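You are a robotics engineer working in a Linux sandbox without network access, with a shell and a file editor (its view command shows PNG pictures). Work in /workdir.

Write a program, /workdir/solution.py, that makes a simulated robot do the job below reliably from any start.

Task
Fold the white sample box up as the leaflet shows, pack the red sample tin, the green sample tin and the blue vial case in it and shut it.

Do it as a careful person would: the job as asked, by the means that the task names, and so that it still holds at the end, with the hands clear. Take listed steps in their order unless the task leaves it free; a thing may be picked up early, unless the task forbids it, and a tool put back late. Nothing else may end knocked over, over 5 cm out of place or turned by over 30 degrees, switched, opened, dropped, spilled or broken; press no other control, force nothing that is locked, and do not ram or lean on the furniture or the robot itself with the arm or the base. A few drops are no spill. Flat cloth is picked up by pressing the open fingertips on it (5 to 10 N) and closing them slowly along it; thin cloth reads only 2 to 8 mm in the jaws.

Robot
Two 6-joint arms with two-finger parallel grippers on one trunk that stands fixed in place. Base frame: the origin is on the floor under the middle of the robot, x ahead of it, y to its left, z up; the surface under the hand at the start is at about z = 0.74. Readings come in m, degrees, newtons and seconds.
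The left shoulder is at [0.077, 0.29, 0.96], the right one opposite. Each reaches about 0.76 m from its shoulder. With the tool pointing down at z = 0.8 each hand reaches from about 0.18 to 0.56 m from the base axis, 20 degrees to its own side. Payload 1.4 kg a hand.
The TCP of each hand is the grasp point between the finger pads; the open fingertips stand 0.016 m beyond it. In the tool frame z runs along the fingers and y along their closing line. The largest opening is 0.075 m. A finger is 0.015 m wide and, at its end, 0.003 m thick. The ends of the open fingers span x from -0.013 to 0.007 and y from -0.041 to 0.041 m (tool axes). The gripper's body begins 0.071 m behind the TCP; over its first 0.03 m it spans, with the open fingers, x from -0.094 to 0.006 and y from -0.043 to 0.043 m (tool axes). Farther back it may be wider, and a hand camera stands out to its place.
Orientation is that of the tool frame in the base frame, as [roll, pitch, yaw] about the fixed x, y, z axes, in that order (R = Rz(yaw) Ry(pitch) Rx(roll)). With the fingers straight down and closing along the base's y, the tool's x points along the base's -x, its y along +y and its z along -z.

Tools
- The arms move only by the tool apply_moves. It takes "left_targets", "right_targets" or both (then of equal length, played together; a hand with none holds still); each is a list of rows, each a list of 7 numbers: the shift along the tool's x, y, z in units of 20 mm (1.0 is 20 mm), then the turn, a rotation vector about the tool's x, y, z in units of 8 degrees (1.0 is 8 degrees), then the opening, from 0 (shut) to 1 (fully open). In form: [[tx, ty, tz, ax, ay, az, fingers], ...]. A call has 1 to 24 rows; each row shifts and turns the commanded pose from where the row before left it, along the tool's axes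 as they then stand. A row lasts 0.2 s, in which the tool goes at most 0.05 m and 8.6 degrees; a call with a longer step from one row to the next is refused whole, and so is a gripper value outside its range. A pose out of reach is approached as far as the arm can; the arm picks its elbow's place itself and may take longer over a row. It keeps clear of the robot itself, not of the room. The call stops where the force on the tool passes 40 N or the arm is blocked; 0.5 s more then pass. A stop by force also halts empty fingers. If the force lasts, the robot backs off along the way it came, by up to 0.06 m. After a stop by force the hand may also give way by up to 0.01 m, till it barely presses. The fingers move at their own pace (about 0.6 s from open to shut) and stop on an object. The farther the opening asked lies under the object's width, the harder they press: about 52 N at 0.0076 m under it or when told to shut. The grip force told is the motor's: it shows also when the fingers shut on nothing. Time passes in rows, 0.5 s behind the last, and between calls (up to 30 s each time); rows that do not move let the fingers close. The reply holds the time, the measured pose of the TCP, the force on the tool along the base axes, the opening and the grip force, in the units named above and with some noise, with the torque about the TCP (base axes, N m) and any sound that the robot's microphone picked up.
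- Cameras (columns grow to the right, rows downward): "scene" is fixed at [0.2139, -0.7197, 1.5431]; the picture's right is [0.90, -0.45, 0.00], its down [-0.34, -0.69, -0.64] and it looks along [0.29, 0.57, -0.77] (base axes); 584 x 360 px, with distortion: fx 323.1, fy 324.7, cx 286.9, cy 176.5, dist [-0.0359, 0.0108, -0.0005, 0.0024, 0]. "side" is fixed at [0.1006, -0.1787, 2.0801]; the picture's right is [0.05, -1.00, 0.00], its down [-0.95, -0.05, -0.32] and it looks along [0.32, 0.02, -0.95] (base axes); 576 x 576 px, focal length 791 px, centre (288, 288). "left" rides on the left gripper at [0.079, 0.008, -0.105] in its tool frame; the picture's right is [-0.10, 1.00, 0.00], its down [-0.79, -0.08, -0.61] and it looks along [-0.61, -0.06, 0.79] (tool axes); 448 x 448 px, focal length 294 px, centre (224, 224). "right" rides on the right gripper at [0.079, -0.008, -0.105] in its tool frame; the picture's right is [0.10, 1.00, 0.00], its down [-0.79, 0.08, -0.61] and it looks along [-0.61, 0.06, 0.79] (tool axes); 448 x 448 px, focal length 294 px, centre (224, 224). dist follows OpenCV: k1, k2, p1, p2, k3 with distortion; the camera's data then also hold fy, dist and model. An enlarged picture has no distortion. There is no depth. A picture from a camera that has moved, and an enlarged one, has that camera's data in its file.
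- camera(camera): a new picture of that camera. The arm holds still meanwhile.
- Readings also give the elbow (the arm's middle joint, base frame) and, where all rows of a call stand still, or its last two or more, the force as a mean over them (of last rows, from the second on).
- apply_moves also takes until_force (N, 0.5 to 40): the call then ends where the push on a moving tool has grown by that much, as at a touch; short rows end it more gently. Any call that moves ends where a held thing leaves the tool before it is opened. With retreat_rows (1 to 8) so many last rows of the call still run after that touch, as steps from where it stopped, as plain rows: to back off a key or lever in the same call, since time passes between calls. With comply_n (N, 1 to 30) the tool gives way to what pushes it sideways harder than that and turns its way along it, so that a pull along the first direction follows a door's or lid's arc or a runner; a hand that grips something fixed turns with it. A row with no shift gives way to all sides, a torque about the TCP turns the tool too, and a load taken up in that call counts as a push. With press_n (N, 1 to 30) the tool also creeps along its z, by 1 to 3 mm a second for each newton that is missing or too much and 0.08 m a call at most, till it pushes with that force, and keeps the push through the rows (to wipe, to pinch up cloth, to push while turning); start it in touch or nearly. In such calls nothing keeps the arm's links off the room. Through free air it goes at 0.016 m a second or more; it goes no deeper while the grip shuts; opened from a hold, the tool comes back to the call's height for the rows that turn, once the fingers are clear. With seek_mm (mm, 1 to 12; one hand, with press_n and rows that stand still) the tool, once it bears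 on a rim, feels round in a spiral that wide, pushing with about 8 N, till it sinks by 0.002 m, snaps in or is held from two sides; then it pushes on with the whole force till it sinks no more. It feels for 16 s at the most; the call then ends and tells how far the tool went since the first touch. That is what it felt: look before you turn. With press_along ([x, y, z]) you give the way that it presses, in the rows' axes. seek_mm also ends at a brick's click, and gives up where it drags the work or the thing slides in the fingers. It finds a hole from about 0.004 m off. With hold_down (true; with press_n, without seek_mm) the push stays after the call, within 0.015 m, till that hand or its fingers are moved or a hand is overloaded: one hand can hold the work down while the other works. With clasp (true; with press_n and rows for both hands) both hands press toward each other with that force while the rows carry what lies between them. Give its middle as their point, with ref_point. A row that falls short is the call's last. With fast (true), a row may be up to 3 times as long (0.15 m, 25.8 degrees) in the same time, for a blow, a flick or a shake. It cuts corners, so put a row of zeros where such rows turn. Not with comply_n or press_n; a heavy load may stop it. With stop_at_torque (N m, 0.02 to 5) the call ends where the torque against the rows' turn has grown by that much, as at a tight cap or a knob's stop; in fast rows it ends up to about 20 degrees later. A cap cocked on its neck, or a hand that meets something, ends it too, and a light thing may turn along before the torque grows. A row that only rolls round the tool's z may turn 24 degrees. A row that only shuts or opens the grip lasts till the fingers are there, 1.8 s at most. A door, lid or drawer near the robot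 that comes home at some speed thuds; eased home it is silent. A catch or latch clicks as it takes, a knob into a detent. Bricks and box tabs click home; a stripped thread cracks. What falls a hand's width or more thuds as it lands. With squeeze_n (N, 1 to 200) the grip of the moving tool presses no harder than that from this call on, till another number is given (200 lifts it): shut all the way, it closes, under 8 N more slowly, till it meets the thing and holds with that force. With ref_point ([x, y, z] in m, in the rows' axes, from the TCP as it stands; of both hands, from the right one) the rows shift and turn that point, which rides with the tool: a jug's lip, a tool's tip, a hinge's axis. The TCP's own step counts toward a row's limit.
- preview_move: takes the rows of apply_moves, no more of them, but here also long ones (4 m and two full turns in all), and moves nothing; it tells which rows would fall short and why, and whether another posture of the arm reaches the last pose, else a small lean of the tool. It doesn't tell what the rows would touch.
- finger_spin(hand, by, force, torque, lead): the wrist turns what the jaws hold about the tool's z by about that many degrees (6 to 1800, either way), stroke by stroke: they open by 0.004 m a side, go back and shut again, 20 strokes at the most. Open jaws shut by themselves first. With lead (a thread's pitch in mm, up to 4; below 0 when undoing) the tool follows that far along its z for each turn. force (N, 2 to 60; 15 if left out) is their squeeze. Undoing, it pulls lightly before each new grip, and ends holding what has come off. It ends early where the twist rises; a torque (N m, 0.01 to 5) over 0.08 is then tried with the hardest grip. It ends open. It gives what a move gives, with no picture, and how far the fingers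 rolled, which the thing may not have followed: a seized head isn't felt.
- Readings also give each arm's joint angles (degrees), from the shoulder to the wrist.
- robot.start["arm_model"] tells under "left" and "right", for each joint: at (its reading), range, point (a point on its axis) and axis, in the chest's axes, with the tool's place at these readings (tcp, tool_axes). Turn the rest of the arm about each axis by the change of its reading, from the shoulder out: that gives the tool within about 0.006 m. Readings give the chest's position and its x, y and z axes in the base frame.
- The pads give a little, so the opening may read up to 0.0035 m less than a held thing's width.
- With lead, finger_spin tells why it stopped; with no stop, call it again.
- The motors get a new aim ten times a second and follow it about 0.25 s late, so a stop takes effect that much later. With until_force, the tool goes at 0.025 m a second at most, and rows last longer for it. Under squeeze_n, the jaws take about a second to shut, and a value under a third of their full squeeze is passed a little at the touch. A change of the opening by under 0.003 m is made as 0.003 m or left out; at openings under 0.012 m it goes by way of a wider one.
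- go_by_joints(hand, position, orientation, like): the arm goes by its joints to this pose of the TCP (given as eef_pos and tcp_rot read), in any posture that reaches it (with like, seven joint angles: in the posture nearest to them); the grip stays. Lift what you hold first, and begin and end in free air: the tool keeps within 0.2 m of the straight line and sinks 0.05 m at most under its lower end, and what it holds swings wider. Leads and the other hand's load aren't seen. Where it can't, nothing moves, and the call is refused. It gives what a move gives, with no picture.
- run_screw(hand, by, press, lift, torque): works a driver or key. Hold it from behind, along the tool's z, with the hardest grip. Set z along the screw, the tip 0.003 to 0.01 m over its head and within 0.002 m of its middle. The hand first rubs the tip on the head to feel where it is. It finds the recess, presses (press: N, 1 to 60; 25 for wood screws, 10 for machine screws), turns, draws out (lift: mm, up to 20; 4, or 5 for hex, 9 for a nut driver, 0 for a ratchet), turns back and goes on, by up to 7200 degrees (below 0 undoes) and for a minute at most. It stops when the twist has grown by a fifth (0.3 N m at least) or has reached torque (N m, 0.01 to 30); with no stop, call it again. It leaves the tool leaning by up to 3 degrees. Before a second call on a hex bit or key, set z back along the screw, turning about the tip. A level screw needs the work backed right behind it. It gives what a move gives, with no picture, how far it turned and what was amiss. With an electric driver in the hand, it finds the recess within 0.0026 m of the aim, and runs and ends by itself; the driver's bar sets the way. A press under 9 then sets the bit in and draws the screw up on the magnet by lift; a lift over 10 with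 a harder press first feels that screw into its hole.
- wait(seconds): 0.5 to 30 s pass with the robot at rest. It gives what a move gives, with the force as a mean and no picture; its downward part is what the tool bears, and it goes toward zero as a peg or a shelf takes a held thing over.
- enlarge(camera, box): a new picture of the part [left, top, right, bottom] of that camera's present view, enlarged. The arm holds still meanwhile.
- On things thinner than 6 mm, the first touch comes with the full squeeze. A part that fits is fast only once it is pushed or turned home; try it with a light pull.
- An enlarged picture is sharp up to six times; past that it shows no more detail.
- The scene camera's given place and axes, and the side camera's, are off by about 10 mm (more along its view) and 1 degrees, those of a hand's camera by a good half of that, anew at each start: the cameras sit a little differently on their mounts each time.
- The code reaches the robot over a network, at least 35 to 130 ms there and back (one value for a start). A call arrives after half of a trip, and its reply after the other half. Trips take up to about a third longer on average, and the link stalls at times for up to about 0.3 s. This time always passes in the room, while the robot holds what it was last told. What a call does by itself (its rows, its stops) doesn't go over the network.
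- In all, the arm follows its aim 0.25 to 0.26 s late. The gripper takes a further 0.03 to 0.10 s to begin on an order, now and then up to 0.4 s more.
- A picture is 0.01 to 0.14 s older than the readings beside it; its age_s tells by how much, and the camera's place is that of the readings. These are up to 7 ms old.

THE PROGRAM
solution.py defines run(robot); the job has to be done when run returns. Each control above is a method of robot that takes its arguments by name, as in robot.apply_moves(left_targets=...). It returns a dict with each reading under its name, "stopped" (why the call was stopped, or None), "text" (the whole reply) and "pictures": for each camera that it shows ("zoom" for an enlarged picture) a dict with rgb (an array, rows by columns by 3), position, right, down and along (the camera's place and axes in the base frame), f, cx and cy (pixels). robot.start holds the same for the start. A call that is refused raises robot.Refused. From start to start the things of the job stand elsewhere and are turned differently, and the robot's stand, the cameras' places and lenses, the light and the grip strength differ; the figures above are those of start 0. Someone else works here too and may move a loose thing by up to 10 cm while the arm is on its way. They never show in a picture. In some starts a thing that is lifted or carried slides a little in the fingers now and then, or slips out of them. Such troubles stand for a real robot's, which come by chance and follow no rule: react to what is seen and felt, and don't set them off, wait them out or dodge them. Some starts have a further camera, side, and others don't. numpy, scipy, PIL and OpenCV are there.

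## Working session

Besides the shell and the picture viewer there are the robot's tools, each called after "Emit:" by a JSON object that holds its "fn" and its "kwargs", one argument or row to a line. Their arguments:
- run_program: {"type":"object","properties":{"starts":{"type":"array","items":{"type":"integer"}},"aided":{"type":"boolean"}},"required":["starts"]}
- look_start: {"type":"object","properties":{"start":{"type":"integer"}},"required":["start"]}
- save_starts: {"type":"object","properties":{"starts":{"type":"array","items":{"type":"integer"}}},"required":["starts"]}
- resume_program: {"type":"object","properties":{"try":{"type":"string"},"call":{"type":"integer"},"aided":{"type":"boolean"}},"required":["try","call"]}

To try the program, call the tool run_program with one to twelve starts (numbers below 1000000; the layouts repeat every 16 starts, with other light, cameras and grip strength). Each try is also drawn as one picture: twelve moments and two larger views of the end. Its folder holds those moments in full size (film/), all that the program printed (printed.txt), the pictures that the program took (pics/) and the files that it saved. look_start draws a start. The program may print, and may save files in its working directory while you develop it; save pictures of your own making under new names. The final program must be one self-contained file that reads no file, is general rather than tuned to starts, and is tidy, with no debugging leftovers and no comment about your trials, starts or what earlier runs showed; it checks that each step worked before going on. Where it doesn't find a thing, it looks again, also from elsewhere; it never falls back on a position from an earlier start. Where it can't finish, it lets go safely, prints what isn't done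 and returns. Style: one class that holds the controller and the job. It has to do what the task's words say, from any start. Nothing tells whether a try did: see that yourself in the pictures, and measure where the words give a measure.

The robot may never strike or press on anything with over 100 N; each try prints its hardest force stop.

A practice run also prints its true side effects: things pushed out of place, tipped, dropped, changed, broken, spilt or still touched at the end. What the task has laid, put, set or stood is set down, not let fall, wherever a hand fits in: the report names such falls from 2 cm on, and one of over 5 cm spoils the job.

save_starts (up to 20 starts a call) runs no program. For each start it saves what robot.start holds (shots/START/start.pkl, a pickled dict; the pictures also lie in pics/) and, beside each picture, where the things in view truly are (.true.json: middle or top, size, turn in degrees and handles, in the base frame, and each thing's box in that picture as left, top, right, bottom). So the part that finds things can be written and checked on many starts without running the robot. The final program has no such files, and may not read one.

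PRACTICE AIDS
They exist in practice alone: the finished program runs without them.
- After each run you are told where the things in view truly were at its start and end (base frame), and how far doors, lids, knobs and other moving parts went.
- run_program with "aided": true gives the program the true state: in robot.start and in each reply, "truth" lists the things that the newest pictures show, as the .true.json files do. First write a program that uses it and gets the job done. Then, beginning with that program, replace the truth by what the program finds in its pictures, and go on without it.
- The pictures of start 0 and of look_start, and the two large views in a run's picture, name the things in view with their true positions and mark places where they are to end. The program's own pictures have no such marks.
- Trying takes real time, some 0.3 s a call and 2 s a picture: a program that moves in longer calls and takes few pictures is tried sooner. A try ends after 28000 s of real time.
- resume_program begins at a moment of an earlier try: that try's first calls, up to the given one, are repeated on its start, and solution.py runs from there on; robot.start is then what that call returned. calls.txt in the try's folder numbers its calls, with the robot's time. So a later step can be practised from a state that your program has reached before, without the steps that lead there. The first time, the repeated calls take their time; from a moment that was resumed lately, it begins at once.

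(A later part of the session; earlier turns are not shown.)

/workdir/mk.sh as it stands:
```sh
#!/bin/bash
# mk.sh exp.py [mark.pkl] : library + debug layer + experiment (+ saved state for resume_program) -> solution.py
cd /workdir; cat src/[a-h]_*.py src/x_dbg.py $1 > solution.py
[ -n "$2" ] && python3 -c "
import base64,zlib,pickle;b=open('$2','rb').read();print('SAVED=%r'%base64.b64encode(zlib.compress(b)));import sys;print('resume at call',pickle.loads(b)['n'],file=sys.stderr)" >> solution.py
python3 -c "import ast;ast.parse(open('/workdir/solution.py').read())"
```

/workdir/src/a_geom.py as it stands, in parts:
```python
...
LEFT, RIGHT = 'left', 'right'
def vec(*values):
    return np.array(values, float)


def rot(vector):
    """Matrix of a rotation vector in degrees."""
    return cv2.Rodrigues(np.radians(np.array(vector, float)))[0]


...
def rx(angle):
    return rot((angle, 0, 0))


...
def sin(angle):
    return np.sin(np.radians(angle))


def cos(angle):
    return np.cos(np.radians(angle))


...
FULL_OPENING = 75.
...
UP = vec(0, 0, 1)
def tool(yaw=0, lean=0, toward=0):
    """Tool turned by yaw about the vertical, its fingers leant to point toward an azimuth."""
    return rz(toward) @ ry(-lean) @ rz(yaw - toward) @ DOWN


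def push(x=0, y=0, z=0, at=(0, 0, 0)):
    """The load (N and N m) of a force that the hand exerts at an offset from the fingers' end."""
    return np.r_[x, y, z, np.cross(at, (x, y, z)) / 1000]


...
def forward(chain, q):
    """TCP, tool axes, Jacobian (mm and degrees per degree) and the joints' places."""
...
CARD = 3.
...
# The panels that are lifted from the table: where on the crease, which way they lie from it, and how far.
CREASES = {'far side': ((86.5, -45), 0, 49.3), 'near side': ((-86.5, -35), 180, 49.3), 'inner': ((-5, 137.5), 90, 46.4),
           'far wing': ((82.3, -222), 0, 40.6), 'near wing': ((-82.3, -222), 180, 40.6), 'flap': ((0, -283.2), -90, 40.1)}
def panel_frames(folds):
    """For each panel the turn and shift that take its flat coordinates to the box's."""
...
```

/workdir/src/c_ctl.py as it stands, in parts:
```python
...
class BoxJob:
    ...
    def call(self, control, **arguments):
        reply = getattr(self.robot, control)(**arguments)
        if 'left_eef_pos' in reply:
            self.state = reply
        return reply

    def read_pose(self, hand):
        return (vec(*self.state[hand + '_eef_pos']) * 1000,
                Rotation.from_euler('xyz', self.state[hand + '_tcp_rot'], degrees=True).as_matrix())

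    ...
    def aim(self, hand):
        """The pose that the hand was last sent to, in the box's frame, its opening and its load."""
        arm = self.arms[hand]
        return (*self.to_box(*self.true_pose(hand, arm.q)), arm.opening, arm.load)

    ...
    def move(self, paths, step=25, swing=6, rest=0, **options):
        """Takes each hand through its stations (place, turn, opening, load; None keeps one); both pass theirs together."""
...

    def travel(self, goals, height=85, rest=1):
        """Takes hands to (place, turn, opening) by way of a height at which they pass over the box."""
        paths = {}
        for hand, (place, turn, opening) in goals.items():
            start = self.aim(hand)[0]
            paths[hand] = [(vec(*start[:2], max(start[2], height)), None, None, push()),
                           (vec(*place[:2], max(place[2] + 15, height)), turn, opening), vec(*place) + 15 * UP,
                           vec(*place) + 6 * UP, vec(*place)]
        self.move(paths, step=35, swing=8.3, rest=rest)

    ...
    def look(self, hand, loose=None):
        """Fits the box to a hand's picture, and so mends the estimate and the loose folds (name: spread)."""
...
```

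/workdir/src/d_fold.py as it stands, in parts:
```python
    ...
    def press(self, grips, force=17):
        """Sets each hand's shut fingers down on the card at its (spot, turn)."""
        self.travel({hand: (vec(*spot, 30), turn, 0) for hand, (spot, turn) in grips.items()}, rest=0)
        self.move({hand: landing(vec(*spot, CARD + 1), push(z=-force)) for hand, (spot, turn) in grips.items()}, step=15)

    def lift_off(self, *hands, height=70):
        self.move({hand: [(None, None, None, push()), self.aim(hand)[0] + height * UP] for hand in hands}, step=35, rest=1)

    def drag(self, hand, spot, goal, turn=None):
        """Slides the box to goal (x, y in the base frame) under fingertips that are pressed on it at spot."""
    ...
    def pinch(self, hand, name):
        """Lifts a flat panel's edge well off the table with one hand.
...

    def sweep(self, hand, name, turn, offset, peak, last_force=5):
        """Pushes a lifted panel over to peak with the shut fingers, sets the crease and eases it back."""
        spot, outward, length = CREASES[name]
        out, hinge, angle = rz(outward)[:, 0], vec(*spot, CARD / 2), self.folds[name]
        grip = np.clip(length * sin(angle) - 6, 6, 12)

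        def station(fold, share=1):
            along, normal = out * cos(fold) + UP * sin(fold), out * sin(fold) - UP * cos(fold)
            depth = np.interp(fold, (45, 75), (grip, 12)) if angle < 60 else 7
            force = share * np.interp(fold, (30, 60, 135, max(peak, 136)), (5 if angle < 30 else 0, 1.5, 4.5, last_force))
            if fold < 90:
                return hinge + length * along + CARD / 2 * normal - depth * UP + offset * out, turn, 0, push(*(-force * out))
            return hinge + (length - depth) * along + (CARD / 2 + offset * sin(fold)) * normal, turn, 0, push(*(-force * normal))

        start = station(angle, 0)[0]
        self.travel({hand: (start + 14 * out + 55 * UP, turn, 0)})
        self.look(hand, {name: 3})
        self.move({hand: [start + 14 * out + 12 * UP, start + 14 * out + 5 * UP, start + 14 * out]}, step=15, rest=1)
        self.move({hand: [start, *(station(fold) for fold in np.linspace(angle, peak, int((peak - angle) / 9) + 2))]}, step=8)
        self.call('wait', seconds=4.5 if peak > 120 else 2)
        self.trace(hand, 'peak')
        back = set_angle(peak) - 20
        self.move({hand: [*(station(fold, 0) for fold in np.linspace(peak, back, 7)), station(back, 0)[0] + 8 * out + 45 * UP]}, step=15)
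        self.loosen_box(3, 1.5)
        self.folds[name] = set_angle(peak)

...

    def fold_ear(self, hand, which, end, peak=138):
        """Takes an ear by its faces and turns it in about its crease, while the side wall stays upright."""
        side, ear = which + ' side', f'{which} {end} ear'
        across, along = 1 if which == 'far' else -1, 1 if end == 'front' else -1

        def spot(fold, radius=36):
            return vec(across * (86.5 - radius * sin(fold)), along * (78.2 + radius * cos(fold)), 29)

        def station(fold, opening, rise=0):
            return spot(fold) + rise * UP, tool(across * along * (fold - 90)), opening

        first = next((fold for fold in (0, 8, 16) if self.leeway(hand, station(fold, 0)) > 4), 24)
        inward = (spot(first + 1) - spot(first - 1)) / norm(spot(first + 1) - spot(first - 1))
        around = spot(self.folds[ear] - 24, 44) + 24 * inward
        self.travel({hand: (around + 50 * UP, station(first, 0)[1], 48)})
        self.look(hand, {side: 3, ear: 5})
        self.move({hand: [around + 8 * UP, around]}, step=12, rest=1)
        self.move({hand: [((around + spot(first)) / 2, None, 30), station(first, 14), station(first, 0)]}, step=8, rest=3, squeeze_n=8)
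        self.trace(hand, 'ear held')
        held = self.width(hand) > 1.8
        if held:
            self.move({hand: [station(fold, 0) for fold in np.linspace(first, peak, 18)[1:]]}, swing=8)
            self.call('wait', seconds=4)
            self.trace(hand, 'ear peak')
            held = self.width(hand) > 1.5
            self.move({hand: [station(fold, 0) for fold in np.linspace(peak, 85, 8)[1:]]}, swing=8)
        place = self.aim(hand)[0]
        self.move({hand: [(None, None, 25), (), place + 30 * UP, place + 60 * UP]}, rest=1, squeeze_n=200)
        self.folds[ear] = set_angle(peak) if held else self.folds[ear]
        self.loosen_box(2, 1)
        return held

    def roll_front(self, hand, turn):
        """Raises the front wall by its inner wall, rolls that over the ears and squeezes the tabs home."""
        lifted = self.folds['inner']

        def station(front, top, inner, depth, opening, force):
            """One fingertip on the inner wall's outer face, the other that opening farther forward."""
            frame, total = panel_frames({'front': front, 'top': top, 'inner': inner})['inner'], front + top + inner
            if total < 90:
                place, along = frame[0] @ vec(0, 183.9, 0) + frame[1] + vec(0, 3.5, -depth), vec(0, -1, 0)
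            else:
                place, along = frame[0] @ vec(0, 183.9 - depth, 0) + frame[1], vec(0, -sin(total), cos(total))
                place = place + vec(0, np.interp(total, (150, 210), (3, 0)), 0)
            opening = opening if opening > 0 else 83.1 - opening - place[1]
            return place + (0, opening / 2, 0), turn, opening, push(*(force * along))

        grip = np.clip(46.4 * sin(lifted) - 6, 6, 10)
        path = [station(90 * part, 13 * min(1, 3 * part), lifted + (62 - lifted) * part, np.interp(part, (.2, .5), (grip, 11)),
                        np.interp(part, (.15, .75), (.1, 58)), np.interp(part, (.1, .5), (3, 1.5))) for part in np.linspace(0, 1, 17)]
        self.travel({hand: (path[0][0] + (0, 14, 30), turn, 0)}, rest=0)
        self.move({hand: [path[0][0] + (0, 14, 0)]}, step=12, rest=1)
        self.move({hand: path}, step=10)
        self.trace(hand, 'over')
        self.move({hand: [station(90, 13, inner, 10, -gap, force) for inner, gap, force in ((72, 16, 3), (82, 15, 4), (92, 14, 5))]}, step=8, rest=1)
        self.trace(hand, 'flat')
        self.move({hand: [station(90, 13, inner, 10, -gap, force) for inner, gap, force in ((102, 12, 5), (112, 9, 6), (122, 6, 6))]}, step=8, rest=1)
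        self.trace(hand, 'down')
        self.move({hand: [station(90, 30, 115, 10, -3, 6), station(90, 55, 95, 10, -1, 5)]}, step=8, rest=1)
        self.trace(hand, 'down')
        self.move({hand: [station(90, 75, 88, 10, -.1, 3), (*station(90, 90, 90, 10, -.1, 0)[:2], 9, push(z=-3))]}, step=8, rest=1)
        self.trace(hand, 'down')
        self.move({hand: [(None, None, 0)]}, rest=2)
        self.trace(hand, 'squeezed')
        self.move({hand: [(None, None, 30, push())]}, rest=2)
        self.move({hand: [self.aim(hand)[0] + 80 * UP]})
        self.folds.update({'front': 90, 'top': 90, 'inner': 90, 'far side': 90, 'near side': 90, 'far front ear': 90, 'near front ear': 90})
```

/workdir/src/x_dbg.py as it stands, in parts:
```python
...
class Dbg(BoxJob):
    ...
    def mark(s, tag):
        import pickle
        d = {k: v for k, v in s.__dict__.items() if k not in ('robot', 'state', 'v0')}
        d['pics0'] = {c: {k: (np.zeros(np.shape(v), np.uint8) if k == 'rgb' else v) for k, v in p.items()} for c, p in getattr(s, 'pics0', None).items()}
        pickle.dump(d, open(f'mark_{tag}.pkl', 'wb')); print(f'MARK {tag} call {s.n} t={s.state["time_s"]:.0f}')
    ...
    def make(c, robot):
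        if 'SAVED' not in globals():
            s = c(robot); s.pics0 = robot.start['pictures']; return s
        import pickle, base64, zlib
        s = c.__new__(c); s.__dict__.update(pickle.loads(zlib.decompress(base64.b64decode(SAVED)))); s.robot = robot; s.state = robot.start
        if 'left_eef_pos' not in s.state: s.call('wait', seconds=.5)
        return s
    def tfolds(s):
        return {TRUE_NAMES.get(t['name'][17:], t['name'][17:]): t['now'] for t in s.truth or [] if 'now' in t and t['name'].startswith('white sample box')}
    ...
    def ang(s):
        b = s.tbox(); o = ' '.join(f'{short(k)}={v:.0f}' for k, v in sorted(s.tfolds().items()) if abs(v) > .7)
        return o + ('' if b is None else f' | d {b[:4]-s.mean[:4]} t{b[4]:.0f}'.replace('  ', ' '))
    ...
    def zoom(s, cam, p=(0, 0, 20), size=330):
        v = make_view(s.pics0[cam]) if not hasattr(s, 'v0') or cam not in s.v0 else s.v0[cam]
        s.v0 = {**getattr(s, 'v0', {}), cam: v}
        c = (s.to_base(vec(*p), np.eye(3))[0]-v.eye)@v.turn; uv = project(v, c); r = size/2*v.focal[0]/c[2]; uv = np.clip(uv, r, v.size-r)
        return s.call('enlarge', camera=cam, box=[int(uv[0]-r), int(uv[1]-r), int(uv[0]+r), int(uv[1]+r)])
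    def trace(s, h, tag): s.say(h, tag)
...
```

Emit:
{"fn": "resume_program", "kwargs": {
  "try": "049_start15",
  "call": 108,
  "aided": true
}}

```text
start 15: the program ran to its end; ended at 416 s after 68 calls; force stops 0; side effects: shipper is still touched; picture: runs/051_start15/film.png
truly, at the start (base frame, m): white sample box middle [0.353, -0.045, 0.741], turned -172.0 degrees; red sample tin middle [0.588, 0.24, 0.75], turned 145.0 degrees; white sample box inside top [0.353, -0.047, 0.743], turned -172.0 degrees; green sample tin middle [0.267, 0.242, 0.75], turned -108.0 degrees; blue vial case middle [0.358, 0.295, 0.75], turned -3.0 degrees; white sample box right side middle [0.243, -0.061, 0.741], turned to 0.0 degrees (shut 90.0, open 0.0); white sample box right front ear middle [0.228, 0.045, 0.741], turned to -0.0 degrees (shut 90.0, open 0.0); white sample box front wall middle [0.338, 0.06, 0.741], turned to -0.0 degrees (shut 90.0, open 0.0); white sample box wall top middle [0.334, 0.088, 0.741], turned to -0.0 degrees (shut 90.0, open 0.0); white sample box inner wall middle [0.33, 0.115, 0.741], turned to 0.0 degrees (shut 90.0, open 0.0); white sample box right back ear middle [0.258, -0.166, 0.741], turned to 0.0 degrees (shut 90.0, open 0.0); white sample box back wall middle [0.368, -0.15, 0.741], turned to -0.0 degrees (shut 90.0, open 0.0); white sample box left side middle [0.463, -0.029, 0.741], turned to 0.0 degrees (shut 90.0, open 0.0); white sample box left front ear middle [0.447, 0.077, 0.741], turned to -0.0 degrees (shut 90.0, open 0.0); white sample box left back ear middle [0.478, -0.134, 0.741], turned to 0.0 degrees (shut 90.0, open 0.0); white sample box right lid wing middle [0.283, -0.268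, 0.741], turned to 0.0 degrees (shut 90.0, open 0.0)
truly, at the end (base frame, m): white sample box middle [0.389, -0.016, 0.741], turned 180.0 degrees; red sample tin middle [0.588, 0.24, 0.75], turned 145.0 degrees; white sample box inside top [0.389, -0.018, 0.743], turned 180.0 degrees; green sample tin middle [0.267, 0.242, 0.75], turned -108.0 degrees; blue vial case middle [0.358, 0.295, 0.75], turned -3.0 degrees; white sample box inner wall middle [0.389, 0.076, 0.798], turned to 73.6 degrees (shut 90.0, open 0.0); white sample box back wall middle [0.389, -0.123, 0.742], turned to 0.2 degrees (shut 90.0, open 0.0); white sample box right back ear middle [0.329, -0.1, 0.767], turned to 79.2 degrees (shut 90.0, open 0.0); white sample box wall top middle [0.389, 0.096, 0.783], turned to 25.6 degrees (shut 90.0, open 0.0); white sample box left back ear middle [0.45, -0.101, 0.767], turned to 77.1 degrees (shut 90.0, open 0.0); white sample box right side middle [0.302, -0.016, 0.766], turned to 88.1 degrees (shut 90.0, open 0.0); white sample box front wall middle [0.389, 0.081, 0.761], turned to 51.7 degrees (shut 90.0, open 0.0); white sample box left side middle [0.477, -0.016, 0.766], turned to 86.8 degrees (shut 90.0, open 0.0); white sample box left front ear middle [0.448, 0.064, 0.768], turned to 84.8 degrees (shut 90.0, open 0.0); white sample box right front ear middle [0.331, 0.064, 0.767], turned to 85.8 degrees (shut 90.0, open 0.0); white sample box lid middle [0.389, -0.224, 0.742], turned to -0.2 degrees (shut 90.0, open 0.0)
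truly, parts that move: white sample box right side turns from 90 (shut) to 0 (open) degrees: 0 at the start, 0 to 156.5 on the way, 88.1 at the end; white sample box right front ear turns from 90 (shut) to 0 (open) degrees: -0 at the start, -64.4 to 137.2 on the way, 85.8 at the end; white sample box front wall turns from 90 (shut) to 0 (open) degrees: -0 at the start, -0 to 90.6 on the way, 51.7 at the end; white sample box wall top turns from 90 (shut) to 0 (open) degrees: -0 at the start, -1.2 to 52.2 on the way, 25.6 at the end; white sample box inner wall turns from 90 (shut) to 0 (open) degrees: 0 at the start, 0 to 125 on the way, 73.6 at the end; white sample box right back ear turns from 90 (shut) to 0 (open) degrees: 0 at the start, -64.3 to 138.2 on the way, 79.2 at the end; white sample box back wall turns from 90 (shut) to 0 (open) degrees: -0 at the start, -0.1 to 0.2 on the way, 0.2 at the end; white sample box left side turns from 90 (shut) to 0 (open) degrees: 0 at the start, 0 to 145.8 on the way, 86.8 at the end
0.9] t0
162 flat l [ 0.8 74.1 39. ] e [ 0.8  8.1 -7. ] r [ 1.9 -0.2  0.4] F [ 1.  -0.4  4.5] w 54.3 g 0 fbe=77 ffe=90 fs=83 front=90 inner=106 nbe=79 nfe=90 ns=84 top=13 | d [ 0.7 4.3 -0.6 0.9] t0
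163 down l [ 0.6 73.5 31.3] e [0.6 5.1 0.7] r [ 1.5 -0.3  0.3] F [ 1.2 -5.1  6.9] w 37.6 g 2 fbe=77 ffe=90 fs=84 front=90 inner=117 nbe=79 nfe=90 ns=84 top=14 | d [ 0.7 4.3 -0.6 0.9] t0
164 down l [ 1.2 72.2 29.6] e [1.1 1.9 6.8] r [ 0.6 -0.2  0.2] F [ 1.1 -5.6  8.6] w 29.6 g 9 fbe=77 ffe=90 fs=84 front=90 inner=120 nbe=79 nfe=90 ns=84 top=16 | d [ 0.7 4.3 -0.6 0.9] t0
165 down l [ 1.5 74.3 28.8] e [ 1.6 -4.  16. ] r [-1.8  0.1  0.1] F [ 3.3 -2.4 13.3] w 18.6 g 48 fbe=77 ffe=90 fs=86 front=90 inner=121 nbe=79 nfe=90 ns=86 top=29 | d [ 0.7 4.3 -0.6 0.9] t0
166 squeezed l [ 1.3 77.9 28.7] e [ 1.4 -0.4 15.8] r [-1.1  0.2  0. ] F [ 2.1 -1.  12.7] w 9.9 g 51 fbe=77 ffe=90 fs=87 front=91 inner=125 nbe=79 nfe=90 ns=87 top=47 | d [ 0.7 4.3 -0.6 0.9] t0
167 eased l [ 1.6 75.6 29.6] e [ 1.7 -2.6 16.7] r [-1.7  0.1 -0.1] F [-0.4 -0.5  0.2] w 15.2 g 4 fbe=77 ffe=90 fs=87 front=90 inner=122 nbe=79 nfe=90 ns=88 top=39 | d [ 0.7 4.3 -0.6 0.9] t0
168 squeezed l [ 1.3 78.1 29.5] e [ 1.4 -0.2 16.6] r [-1.1  0.1 -0.1] F [ 0.1 -0.5  0.2] w 8.7 g 42 fbe=77 ffe=90 fs=88 front=91 inner=125 nbe=79 nfe=90 ns=88 top=52 | d [ 0.7 4.3 -0.6 0.9] t0
169 eased l [ 1.4 75.9 29.8] e [ 1.6 -2.4 16.9] r [-1.6  0.1 -0.1] F [ 0.6  0.2 -0.2] w 15.6 g 4 fbe=77 ffe=90 fs=88 front=90 inner=120 nbe=79 nfe=90 ns=88 top=41 | d [ 0.7 4.3 -0.6 0.9] t0
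170 squeezed l [ 1.4 78.2 29.7] e [ 1.5 -0.1 16.8] r [-1.1  0.1 -0.1] F [ 0.2 -0.3  1.1] w 8.7 g 44 fbe=77 ffe=90 fs=88 front=91 inner=124 nbe=79 nfe=90 ns=88 top=52 | d [ 0.7 4.3 -0.6 0.9] t0
171 eased l [ 1.5 76.  29.9] e [ 1.7 -2.3 17. ] r [-1.5  0.1 -0.1] F [ 1.  -1.7  0.9] w 14.1 g 4 fbe=77 ffe=90 fs=88 front=90 inner=122 nbe=79 nfe=90 ns=88 top=41 | d [ 0.7 4.3 -0.6 0.9] t0
172 squeezed l [ 1.4 78.2 29.5] e [ 1.5 -0.1 16.6] r [-1.1  0.1 -0.1] F [ 1.  -0.7  0.3] w 8.7 g 44 fbe=77 ffe=90 fs=88 front=91 inner=124 nbe=79 nfe=90 ns=88 top=52 | d [ 0.7 4.3 -0.6 0.9] t0
MARK squeezed call 172 t=413
173 open l [ 1.9 75.2 28.3] e [ 2.1 -3.1 16.2] r [-1.7 -0.  -0.1] F [-0.8 -0.3  2.5] w 29.6 g 1 fbe=77 ffe=89 fs=88 front=87 inner=108 nbe=79 nfe=89 ns=88 top=38 | d [ 0.7 4.3 -0.6 0.9] t0
175 look l ok 56 / 60 dp [ 0.4 -0.5  0.4] dr [-0.  -0.2 -0.3] 
fbe=77 ffe=85 fs=87 front=52 inner=74 nbe=79 nfe=86 ns=88 top=26 | d [ 0.8 4.1 -0.6 0.8] t0
MARK front call 176 t=416
```

```bash
cd /workdir; cat $(ls -d runs/* | tail -1)/printed.txt | cut -c1-200 | head -24
```

```text
110 look r ok 118 / 152 dp [-1.3  2.2  0.3] dr [0.2 0.2 0.2] fs=85
113 peak r [ 57.4 -48.4  19.4] e [ 7.6 -3.4 -3.8] r [-0.5 -2.  -0.2] F [ 5.8 -0.2  9.8] w 0.0 g 40 fbe=-27 ffe=-27 fs=146 fw=26 inner=20 nbe=-34 nfe=-34 ns=92 top=-1 | d [ 2.5 3.4 -0.6 1.4] t0
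115 look r ok 63 / 120 dp [0.2 0.6 0.1] dr [-0.  -0.   0.3] fs=87
fbe=-11 ffe=-11 fs=87 fw=26 inner=20 nbe=-34 nfe=-34 ns=92 top=-1 | d [ 2.3 3.4 -0.6 1.8] t0
MARK sides call 115 t=276
117 look r ok 105 / 115 dp [-0.4  0.3  0.5] dr [-0.   0.1 -0.2] fs=86 fbe=-12
119 ear held r [  87.4 -113.5   26.7] e [ 0.9  0.7 -2.3] r [-0.  -0.1  0.6] F [ 4.6  1.  -0.1] w 2.3 g 25 fbe=-1 ffe=-11 fs=90 fw=26 inner=20 nfe=-34 ns=92 top=-1 | d [ 2.8 4.1 -0.6 1.7] t0
121 ear peak r [ 62.6 -54.3  26.1] e [ 0.2 -2.8 -2.9] r [-0.3 -0.4  1.7] F [3.9 0.5 0.8] w 2.7 g 25 fbe=135 ffe=-11 fs=90 fw=26 inner=20 nbe=-34 nfe=-34 ns=92 top=-1 | d [ 2.8 4.1 -0.6 1.7] t0
125 look r ok 104 / 136 dp [0.7 4.6 1.2] dr [ 0.4 -0.2  0. ] ns=93 nbe=-34
127 ear held r [ -86.6 -116.7   27.9] e [-0.1 -2.5 -1.1] r [-0.4  0.3  0.2] F [-1.1  0.4  0.1] w 2.3 g 21 ffe=-11 fs=87 inner=20 nbe=1 nfe=-34 ns=90 nw=25 top=-1 | d [1.8 5.6 0.4 0.5] t0
129 ear peak r [-60.5 -45.   29.9] e [1.5 6.2 0.6] r [ 0.9 -1.  -0.6] F [ 2.7  4.1 -1. ] w 2.7 g 21 fbe=78 ffe=-11 fs=87 inner=20 nbe=138 nfe=-34 ns=88 nw=25 top=-1 | d [ 1.8 5.6 -0.6 0.5] t0
137 look r ok 104 / 163 dp [-0.9 12.4 -2. ] dr [-0.2 -0.  -0.6] 
fbe=77 ffe=-11 fs=86 inner=20 nbe=79 nfe=-34 ns=90 top=-1 | d [ 3.5 2.3 -0.6 0.8] t0
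139 look r ok 194 / 228 dp [-2.4  1.   1. ] dr [ 0.2 -0.2  0.7] 
143 look l ok 114 / 165 dp [ 0.1  0.8 -4.4] dr [ 0.8 -0.3  0.6] fs=86 ffe=-11
145 ear held l [ 86.  113.6  27.2] e [-0.5 -0.6 -1.8] r [-0.   0.2 -0.2] F [ 4.4 -3.3 -0.4] w 19.8 g 1 fbe=77 ffe=-8 fs=86 inner=20 nbe=79 nfe=-34 ns=90 top=-1 | d [ 1.5 2.8 -0.5 1.1] t0
147 ear peak l [63.3 55.1 28. ] e [ 0.9  3.7 -1. ] r [0.4 0.4 0.3] F [ 4.7 -2.7 -0.6] w 2.7 g 11 fbe=77 ffe=139 fs=90 inner=20 nbe=79 nfe=-34 ns=90 top=-1 | d [ 1.5 2.8 -0.5 1.1] t0
151 look l ok 124 / 152 dp [1.8 1.6 0. ] dr [-0.2 -0.2 -0.1] ns=91 nfe=-35
153 ear held l [-84.4 115.   27.2] e [-2.8  1.3 -1.8] r [ 0.2  0.6 -0.1] F [-3.   0.9  1.5] w 16.7 g 0 fbe=77 ffe=80 fs=87 inner=20 nbe=79 nfe=-4 ns=90 top=-1 | d [ 1.9 3.9 -0.5 0.8] t0
155 ear peak l [-61.4  51.1  27. ] e [ 1.  -0.4 -2. ] r [ 0.  -0.2  0.1] F [-2.5  2.4 -0.6] w 2.7 g 11 fbe=77 ffe=80 fs=87 inner=20 nbe=79 nfe=137 ns=89 top=-1 | d [ 1.9 3.9 -0.5 0.8] t0
158 look l ok 163 / 186 dp [-1.5 -1.2  2.5] dr [-0.4  0.   0.1] 
fbe=77 ffe=80 fs=87 inner=20 nbe=79 nfe=79 ns=89 top=-1 | d [ 0.7 4.3 -0.6 0.9] t0
MARK ears call 158 t=389
161 over l [ 0.6 71.6 65.9] e [1.4 2.  0.1] r [ 0.2 -0.3  0. ] F [-4.1  5.   2.7] w 58.1 g 0 fbe=77 ffe=91 fs=83 front=91 inner=62 nbe=79 nfe=91 ns=84 top=14 | d [ 0.7 4.3 -0.6 0.9] t0
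```

```bash
cd /workdir
python3 - <<'E'
s=open('src/a_geom.py').read()
s=s.replace("'inner': ((-5, 137.5), 90, 46.4)","'top': ((-5, 131.6), 90, 52.3)")
open('src/a_geom.py','w').write(s)
s=open('src/c_ctl.py').read()
s=s.replace('''    def travel(self''','''    def clench(self, hand, opening, squeeze=200):
        """Moves the fingers alone and waits till they are there."""
        self.arms[hand].opening = opening
        self.call('apply_moves', **{hand + '_targets': [[0.] * 6 + [opening / FULL_OPENING]]}, squeeze_n=squeeze)

    def travel(self''',1)
open('src/c_ctl.py','w').write(s)
s=open('src/d_fold.py').read()
s=s.replace("def sweep(self, hand, name, turn, offset, peak, last_force=5):","def sweep(self, hand, name, turn, offset, peak, last_force=5, lean=0):")
s=s.replace('''            if fold < 90:
                return hinge + length * along + CARD / 2 * normal - depth * UP + offset * out, turn, 0, push(*(-force * out))
            return hinge + (length - depth) * along + (CARD / 2 + offset * sin(fold)) * normal, turn, 0, push(*(-force * normal))
''','''            if fold < 90:
                return hinge + length * along + CARD / 2 * normal - depth * UP + offset * out, turn, 0, push(*(-force * out))
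            return (hinge + (length - depth) * along + (CARD / 2 + offset * sin(fold)) * normal,
                    rot(np.cross(UP, out) * np.interp(fold, (90, 135), (0, lean))) @ turn, 0, push(*(-force * normal)))
''')
s=s.replace("def fold_ear(self, hand, which, end, peak=138)","def fold_ear(self, hand, which, end, peak=152)")
s=s.replace('''station(first, 14), station(first, 0)]}, step=8, rest=3, squeeze_n=8)
''','''station(first, 12)]}, step=8, rest=1)
        self.clench(hand, 0, 12)
''')
s=s.replace("np.linspace(peak, 85, 8)[1:]","np.linspace(peak, 92, 8)[1:]")
a=s.index("    def roll_front(")
s=s[:a]+'''    def roll_front(self, hand, turn):
        """Raises the front wall by its inner wall, rolls that over the ears and squeezes the tabs home."""
        lifted = self.folds['top']

        def station(front, top, inner, depth, opening, force):
            """One fingertip on the inner wall's outer face, the other that opening farther forward."""
            frame, total = panel_frames({'front': front, 'top': top, 'inner': inner})['inner'], front + top + inner
            if total < 90:
                place, along = frame[0] @ vec(0, 183.9, 0) + frame[1] + vec(0, 3.5, -depth), vec(0, -1, 0)
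            else:
                place, along = frame[0] @ vec(0, 183.9 - depth, 0) + frame[1], vec(0, -sin(total), cos(total))
                place = place + vec(0, np.interp(total, (150, 210), (3, 0)), 0)
            opening = opening if opening > 0 else 83.1 - opening - place[1]
            return place + (0, opening / 2, 0), turn, opening, push(*(force * along))

        grip = np.clip(53.3 * sin(lifted) - 6, 6, 10)
        path = [station(96 * part, lifted + (60 - lifted) * part, 10 * min(1, 3 * part), np.interp(part, (.2, .5), (grip, 10)),
                        np.interp(part, (.15, .75), (.1, 60)), 3) for part in np.linspace(0, 1, 17)]
        self.travel({hand: (path[0][0] + (0, 14, 30), turn, 0)}, rest=0)
        self.move({hand: [path[0][0] + (0, 14, 0)]}, step=12, rest=1)
        self.move({hand: path}, step=10)
        self.trace(hand, 'over')
        self.move({hand: [station(95, top, 12, 9, -gap, force) for top, gap, force in ((70, 14, 3), (80, 12, 4), (88, 10, 5))]}, step=8, rest=1)
        self.trace(hand, 'flat')
        self.move({hand: [station(93, 88, inner, 9, -gap, 7) for inner, gap in ((22, 8), (32, 6), (42, 4))]}, step=8, rest=1)
        self.trace(hand, 'down')
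        self.move({hand: [station(91, 88, inner, 9, -gap, 6) for inner, gap in ((54, 2), (66, .1))]}, step=8, rest=1)
        self.trace(hand, 'down')
        self.move({hand: [station(90, 90, 78, 9, -.1, 4), (*station(90, 90, 90, 9, -.1, 0)[:2], 9, push(z=-3))]}, step=8, rest=1)
        self.trace(hand, 'down')
        self.clench(hand, 0)
        self.trace(hand, 'squeezed')
        self.move({hand: [(None, None, 30, push())]}, rest=2)
        self.trace(hand, 'open')
        self.move({hand: [self.aim(hand)[0] + 80 * UP]})
        self.folds.update({'front': 90, 'top': 90, 'inner': 90, 'far side': 90, 'near side': 90, 'far front ear': 90, 'near front ear': 90})
'''
open('src/d_fold.py','w').write(s)
E
cat > exp/g6.py <<'E'


def run(robot):
    s = Dbg.make(robot); R = RIGHT; L = LEFT
    for nm in ('near side', 'near wing', 'far wing', 'flap'):
        print(s.pinch(R, nm))
    s.travel({R: (vec(0, -220, 100), tool(0), 75)}); s.mark('pre')
    print(s.pinch(L, 'top')); s.mark('pinched')
    s.press({L: ((0, 60), tool(0, 30, -70))})
    s.sweep(R, 'near side', tool(80, 3, 0), 4, 154, 16); s.look(R, {'near side': 5}); print(s.ang())
    s.folds.update(s.tfolds())
    s.sweep(R, 'far side', tool(0, 18, 50), 8, 156, 19, 20); s.look(R, {'far side': 5}); print(s.ang()); s.mark('sides')
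    s.folds.update(s.tfolds())
    for which in ('far', 'near'):
        s.fold_ear(R, which, 'back')
    s.lift_off(L); s.travel({L: (vec(0, 220, 110), tool(0), 75)})
    s.drag(R, (0, 0), vec(380, -5), tool(0)); s.look(R); print(s.ang())
    s.travel({R: (vec(0, -60, 80), tool(0, 30, 70), 0)}); s.look(R)
    s.press({R: ((0, -30), tool(0, 30, 70))})
    for which in ('far', 'near'):
        s.fold_ear(L, which, 'front')
    s.look(L); print(s.ang()); s.mark('ears')
    s.folds.update(s.tfolds())
    s.roll_front(L, tool(0))
    s.look(L); print(s.ang()); s.zoom('side', (0, 60, 20), 300)
    s.mark('front')
E
./mk.sh exp/g6.py runs/044_start15/mark_carried.pkl
```

```text
resume at call 32
```

Emit:
{"fn": "resume_program", "kwargs": {
  "try": "044_start15",
  "call": 32,
  "aided": true
}}

```text
start 15: the program crashed; ended at 292 s after 86 calls; force stops 0; side effects: shipper is still touched; picture: runs/052_start15/film.png
truly, at the start (base frame, m): white sample box middle [0.353, -0.045, 0.741], turned -172.0 degrees; red sample tin middle [0.588, 0.24, 0.75], turned 145.0 degrees; white sample box inside top [0.353, -0.047, 0.743], turned -172.0 degrees; green sample tin middle [0.267, 0.242, 0.75], turned -108.0 degrees; blue vial case middle [0.358, 0.295, 0.75], turned -3.0 degrees; white sample box right side middle [0.243, -0.061, 0.741], turned to 0.0 degrees (shut 90.0, open 0.0); white sample box right front ear middle [0.228, 0.045, 0.741], turned to -0.0 degrees (shut 90.0, open 0.0); white sample box front wall middle [0.338, 0.06, 0.741], turned to -0.0 degrees (shut 90.0, open 0.0); white sample box wall top middle [0.334, 0.088, 0.741], turned to -0.0 degrees (shut 90.0, open 0.0); white sample box inner wall middle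 [0.33, 0.115, 0.741], turned to 0.0 degrees (shut 90.0, open 0.0); white sample box right back ear middle [0.258, -0.166, 0.741], turned to 0.0 degrees (shut 90.0, open 0.0); white sample box back wall middle [0.368, -0.15, 0.741], turned to -0.0 degrees (shut 90.0, open 0.0); white sample box left side middle [0.463, -0.029, 0.741], turned to 0.0 degrees (shut 90.0, open 0.0); white sample box left front ear middle [0.447, 0.077, 0.741], turned to -0.0 degrees (shut 90.0, open 0.0); white sample box left back ear middle [0.478, -0.134, 0.741], turned to 0.0 degrees (shut 90.0, open 0.0); white sample box right lid wing middle [0.283, -0.268, 0.741], turned to 0.0 degrees (shut 90.0, open 0.0)
truly, at the end (base frame, m): white sample box middle [0.392, -0.024, 0.741], turned 179.0 degrees; red sample tin middle [0.588, 0.24, 0.75], turned 145.0 degrees; white sample box inside top [0.392, -0.025, 0.743], turned 179.0 degrees; green sample tin middle [0.267, 0.242, 0.75], turned -108.0 degrees; blue vial case middle [0.358, 0.295, 0.75], turned -3.0 degrees; white sample box right side middle [0.305, -0.022, 0.766], turned to 89.4 degrees (shut 90.0, open 0.0); white sample box left side middle [0.48, -0.026, 0.766], turned to 86.7 degrees (shut 90.0, open 0.0); white sample box front wall middle [0.394, 0.083, 0.742], turned to 0.0 degrees (shut 90.0, open 0.0); white sample box right back ear middle [0.331, -0.102, 0.766], turned to 87.5 degrees (shut 90.0, open 0.0); white sample box left back ear middle [0.451, -0.109, 0.767], turned to 78.6 degrees (shut 90.0, open 0.0); white sample box inner wall middle [0.396, 0.136, 0.75], turned to 20.7 degrees (shut 90.0, open 0.0); white sample box back wall middle [0.39, -0.13, 0.741], turned to 0.0 degrees (shut 90.0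, open 0.0); white sample box wall top middle [0.395, 0.111, 0.742], turned to -0.1 degrees (shut 90.0, open 0.0); white sample box right front ear middle [0.291, 0.081, 0.766], turned to -34.4 degrees (shut 90.0, open 0.0); white sample box left front ear middle [0.501, 0.075, 0.765], turned to -39.9 degrees (shut 90.0, open 0.0); white sample box lid middle [0.387, -0.231, 0.741], turned to -0.0 degrees (shut 90.0, open 0.0)
truly, parts that move: white sample box right side turns from 90 (shut) to 0 (open) degrees: 0 at the start, 0 to 158.3 on the way, 89.4 at the end; white sample box right front ear turns from 90 (shut) to 0 (open) degrees: -0 at the start, -69.8 to 0.1 on the way, -34.4 at the end; white sample box front wall turns from 90 (shut) to 0 (open) degrees: -0 at the start, -0.2 to 0.3 on the way, 0 at the end; white sample box wall top turns from 90 (shut) to 0 (open) degrees: -0 at the start, -0.1 to 5.5 on the way, -0.1 at the end; white sample box inner wall turns from 90 (shut) to 0 (open) degrees: 0 at the start, 0 to 46.7 on the way, 20.7 at the end; white sample box right back ear turns from 90 (shut) to 0 (open) degrees: 0 at the start, -69.7 to 151.9 on the way, 87.5 at the end; white sample box back wall turns from 90 (shut) to 0 (open) degrees: -0 at the start, -0.2 to 0.2 on the way, 0 at the end; white sample box left side turns from 90 (shut) to 0 (open) degrees: 0 at the start, 0 to 160 on the way, 86.7 at the end
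.3 -0.6 1.6] t0
89 look r ok 112 / 156 dp [-1.7  5.3  0.1] dr [0.4 0.3 0.3] fs=81
92 peak r [ 45.6 -46.6  12.2] e [ -4.2  -1.6 -10.9] r [-1.2  0.1  0.4] F [ 5.1  0.7 11.7] w 0.0 g 37 fbe=-75 ffe=-75 fs=160 fw=26 inner=21 nbe=-34 nfe=-34 ns=90 | d [ 1.2 2.3 -0.6 0.9] t0
94 look r ok 69 / 125 dp [0.9 0.9 0.5] dr [ 0.  -0.1  0.3] fs=93
fbe=-40 ffe=-40 fs=94 fw=26 inner=21 nbe=-34 nfe=-34 ns=90 | d [ 1.6 2.6 -0.6 1.2] t0
MARK sides call 94 t=225
96 look r ok 145 / 149 dp [-0.2 -0.2 -0.3] dr [-0.1  0.2 -0.1] fs=94 fbe=-41
99 ear held r [  87.2 -113.5   24.2] e [ 0.7  0.7 -4.8] r [-0.2  0.   0.2] F [ 5.7  4.7 -0.9] w 2.7 g 19 ffe=-40 fs=90 fw=26 inner=21 nfe=-34 ns=90 | d [ 2.5 3.2 -0.6 1.2] t0
102 ear peak r [ 63.8 -54.9  24.1] e [-5.8 -8.5 -4.9] r [-2.3  0.3  4. ] F [3.7 0.8 0.3] w 7.2 g 15 fbe=136 ffe=-40 fs=87 fw=26 inner=21 nfe=-34 ns=90 | d [ 1.5 3.2 -0.6 0.2] t0
106 look r ok 94 / 137 dp [3.2 2.6 0.7] dr [ 0.4 -0.2  1.3] ns=90 nbe=-34
109 ear held r [ -86.3 -117.5   27.6] e [ 0.2 -3.3 -1.4] r [-0.8  0.2  0.2] F [-1.8  1.2  0.4] w 2.7 g 18 ffe=-40 fs=87 inner=21 nfe=-34 ns=89 nw=25 | d [ 2.2 5.5 -0.7 1.1] t0
112 ear peak r [-67.5 -40.7  29.3] e [2.1 5.7 0.3] r [ 0.8 -0.5 -0.5] F [ 3.1  4.4 -0.9] w 2.7 g 18 fbe=79 ffe=-40 fs=87 inner=21 nbe=152 nfe=-34 ns=90 nw=25 | d [ 2.2 4.5 -0.7 1.1] t0
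   MSG 118 right hand out of reach, approached as far as the arm can: row 17 (row 17: the arm would meet the other arm; short by 0.004 m and 0.0 degrees)
Traceback (most recent call last):
  File "solution.py", line 888, in run
    s.drag(R, (0, 0), vec(380, -5), tool(0)); s.look(R); print(s.ang())
    ~~~~~~^^^^^^^^^^^^^^^^^^^^^^^^^^^^^^^^^^
  File "solution.py", line 633, in drag
    self.move({hand: [*landing(spot, push(z=-14)), (None, None, None, push(*(5 * along[:2]), -14)), spot + 1.05 * shift]},
    ~~~~~~~~~^^^^^^^^^^^^^^^^^^^^^^^^^^^^^^^^^^^^^^^^^^^^^^^^^^^^^^^^^^^^^^^^^^^^^^^^^^^^^^^^^^^^^^^^^^^^^^^^^^^^^^^^^^^^^
  File "solution.py", line 500, in move
    raise Mishap(f'a move was cut short ({trouble})')
<run_path>.Mishap: a move was cut short (right hand out of reach, approached as far as the arm can: row 17 (row 17: the arm would meet the other arm; short by 0.004 m and 0.0 degrees))
```

```bash
cd /workdir; cat $(ls -d runs/* | tail -1)/printed.txt | cut -c1-200 | sed -n '17,50p'
```

```text
MARK pre call 69 t=161
71 look l ok 122 / 142 dp [-7.6 -2.   0.4] dr [-0.2 -0.2  1.3] 
75 bite top 46 16 -2 l [-12.4 159.9  -1.5] e [-7.2  0.4 -3.4] r [-0.6  1.2 -0.1] F [-0.2  4.1 15.3] w 47.9 g 10 fbe=-2 ffe=-2 fw=26 flap=24 inner=1 nw=25 | d [2. 5.7 0.4 0.6] t0
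77 roll l [-13.7 150.1  18. ] e [-8.7 -0.9 -2. ] r [-0.4  2.3  0.8] F [-4.3  6.2 20.3] w 44.5 g 6 fbe=-2 ffe=-2 fw=26 flap=24 inner=47 nw=25 top=5 | d [2. 4.7 0.4 0.6] t0
True
MARK pinched call 78 t=182
82 look r ok 83 / 97 dp [  1.4 -16.2  -0.6] dr [-0.3  0.1  0.1] ns=21
85 peak r [-55.  -36.9  13.1] e [-0.6 -1.8 -7.7] r [-0.2  0.6  0.1] F [-7.5 -2.  10.6] w 0.0 g 37 fbe=-2 ffe=-2 fs=81 inner=21 nbe=-70 nfe=-70 ns=158 nw=25 | d [ 3.5 -0.2 -0.6 2.2] t0
87 look r ok 70 / 119 dp [-1.4  1.4  0.2] dr [ 0.1 -0.  -0.5] ns=89
fbe=-2 ffe=-2 fs=81 inner=21 nbe=-34 nfe=-34 ns=90 nw=25 | d [ 2.3 -0.3 -0.6 1.6] t0
89 look r ok 112 / 156 dp [-1.7  5.3  0.1] dr [0.4 0.3 0.3] fs=81
92 peak r [ 45.6 -46.6  12.2] e [ -4.2  -1.6 -10.9] r [-1.2  0.1  0.4] F [ 5.1  0.7 11.7] w 0.0 g 37 fbe=-75 ffe=-75 fs=160 fw=26 inner=21 nbe=-34 nfe=-34 ns=90 | d [ 1.2 2.3 -0.6 0.9] t0
94 look r ok 69 / 125 dp [0.9 0.9 0.5] dr [ 0.  -0.1  0.3] fs=93
fbe=-40 ffe=-40 fs=94 fw=26 inner=21 nbe=-34 nfe=-34 ns=90 | d [ 1.6 2.6 -0.6 1.2] t0
MARK sides call 94 t=225
96 look r ok 145 / 149 dp [-0.2 -0.2 -0.3] dr [-0.1  0.2 -0.1] fs=94 fbe=-41
99 ear held r [  87.2 -113.5   24.2] e [ 0.7  0.7 -4.8] r [-0.2  0.   0.2] F [ 5.7  4.7 -0.9] w 2.7 g 19 ffe=-40 fs=90 fw=26 inner=21 nfe=-34 ns=90 | d [ 2.5 3.2 -0.6 1.2] t0
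102 ear peak r [ 63.8 -54.9  24.1] e [-5.8 -8.5 -4.9] r [-2.3  0.3  4. ] F [3.7 0.8 0.3] w 7.2 g 15 fbe=136 ffe=-40 fs=87 fw=26 inner=21 nfe=-34 ns=90 | d [ 1.5 3.2 -0.6 0.2] t0
106 look r ok 94 / 137 dp [3.2 2.6 0.7] dr [ 0.4 -0.2  1.3] ns=90 nbe=-34
109 ear held r [ -86.3 -117.5   27.6] e [ 0.2 -3.3 -1.4] r [-0.8  0.2  0.2] F [-1.8  1.2  0.4] w 2.7 g 18 ffe=-40 fs=87 inner=21 nfe=-34 ns=89 nw=25 | d [ 2.2 5.5 -0.7 1.1] t0
112 ear peak r [-67.5 -40.7  29.3] e [2.1 5.7 0.3] r [ 0.8 -0.5 -0.5] F [ 3.1  4.4 -0.9] w 2.7 g 18 fbe=79 ffe=-40 fs=87 inner=21 nbe=152 nfe=-34 ns=90 nw=25 | d [ 2.2 4.5 -0.7 1.1] t0
   MSG 118 right hand out of reach, approached as far as the arm can: row 17 (row 17: the arm would meet the other arm; short by 0.004 m and 0.0 degrees)
Traceback (most recent call last):
  File "solution.py", line 888, in run
    s.drag(R, (0, 0), vec(380, -5), tool(0)); s.look(R); print(s.ang())
    ~~~~~~^^^^^^^^^^^^^^^^^^^^^^^^^^^^^^^^^^
  File "solution.py", line 633, in drag
    self.move({hand: [*landing(spot, push(z=-14)), (None, None, None, push(*(5 * along[:2]), -14)), spot + 1.05 * shift]},
    ~~~~~~~~~^^^^^^^^^^^^^^^^^^^^^^^^^^^^^^^^^^^^^^^^^^^^^^^^^^^^^^^^^^^^^^^^^^^^^^^^^^^^^^^^^^^^^^^^^^^^^^^^^^^^^^^^^^^^^
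```

```bash
cd /workdir; ls runs/051_start15/film runs/051_start15/pics | head -60; ls v | head -50
```

```text
runs/051_start15/film:
00_224s.png
01_237s.png
02_250s.png
03_264s.png
04_281s.png
05_296s.png
06_316s.png
07_336s.png
08_358s.png
09_379s.png
10_401s.png
11_416s.png

runs/051_start15/pics:
144_right.json
144_right.png
146_right.json
146_right.png
152_right.json
152_right.png
155_right.json
155_right.png
164_right.json
164_right.png
178_right.json
178_right.png
180_right.json
180_right.png
184_left.json
184_left.png
193_left.json
193_left.png
201_left.json
201_left.png
219_left.json
219_left.png
220_zoom.json
220_zoom.png
a.png
all_scene.png
all_side.png
b.png
c.png
rect.png
```

View /workdir/runs/051_start15/film.png

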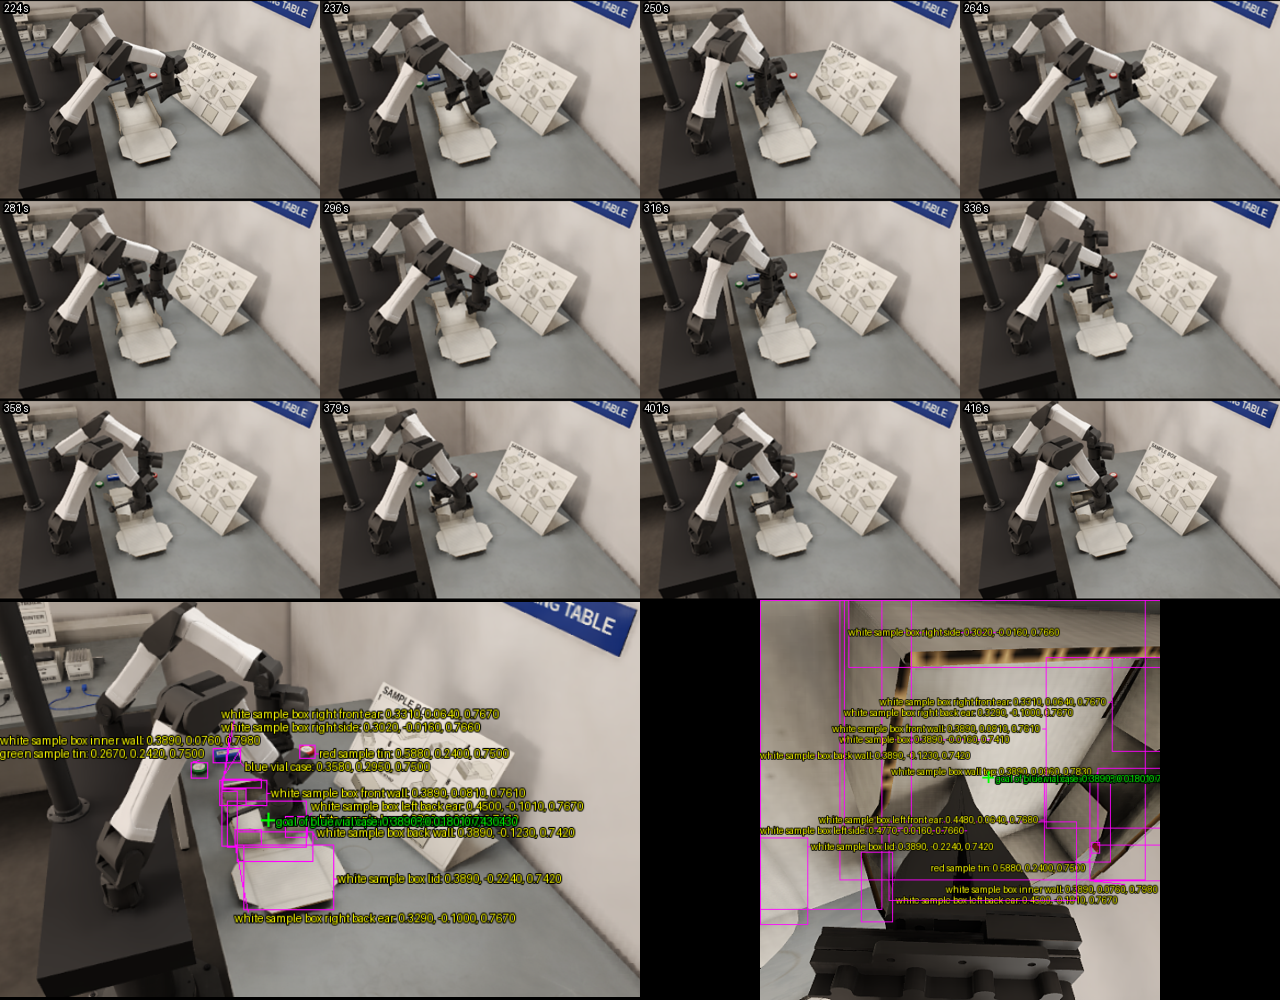

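```bash
cd /workdir; ls runs/00[1-5]*/pics | head -60; cat > exp/h1.py <<'E'


def run(robot):
    s = Dbg.make(robot); R = RIGHT; L = LEFT
    s.mean[:4] = 0, 0, 740, 0
    s.travel({R: (vec(300, -330, 150), tool(0), 75)}, height=200)
    for turn in (tool(90, 0) , tool(0, 0)):
        T = rx(-75) @ turn
        try:
            s.move({L: [(vec(400, 20, 230), T, 12)]}, rest=3)
        except Mishap as e: print(e); continue
        s.zoom('side', vec(400, 90, 250), 300); p, Rr = s.read_pose(L); print(p, Rr)
E
./mk.sh exp/h1.py
```

```text
runs/002_start0/pics:
000_left.json
000_left.png
000_right.json
000_right.png
000_scene.json
000_scene.png
000_side.json
000_side.png
001_zoom.json
001_zoom.png
002_zoom.json
002_zoom.png
003_zoom.json
003_zoom.png
004_zoom.json
004_zoom.png
005_zoom.json
005_zoom.png
006_zoom.json
006_zoom.png
007_zoom.json
007_zoom.png
008_zoom.json
008_zoom.png
009_zoom.json
009_zoom.png
010_zoom.json
010_zoom.png
011_zoom.json
011_zoom.png
013_zoom.json
013_zoom.png
014_zoom.json
014_zoom.png
015_zoom.json
015_zoom.png
016_zoom.json
016_zoom.png
017_side.json
017_side.png

runs/004_start1/pics:
000_left.json
000_left.png
000_right.json
000_right.png
000_scene.json
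000_scene.png
000_side.json
000_side.png
005_zoom.json
005_zoom.png
007_zoom.json
007_zoom.png
008_zoom.json
008_zoom.png
009_right.json
009_right.png
011_zoom.json
```

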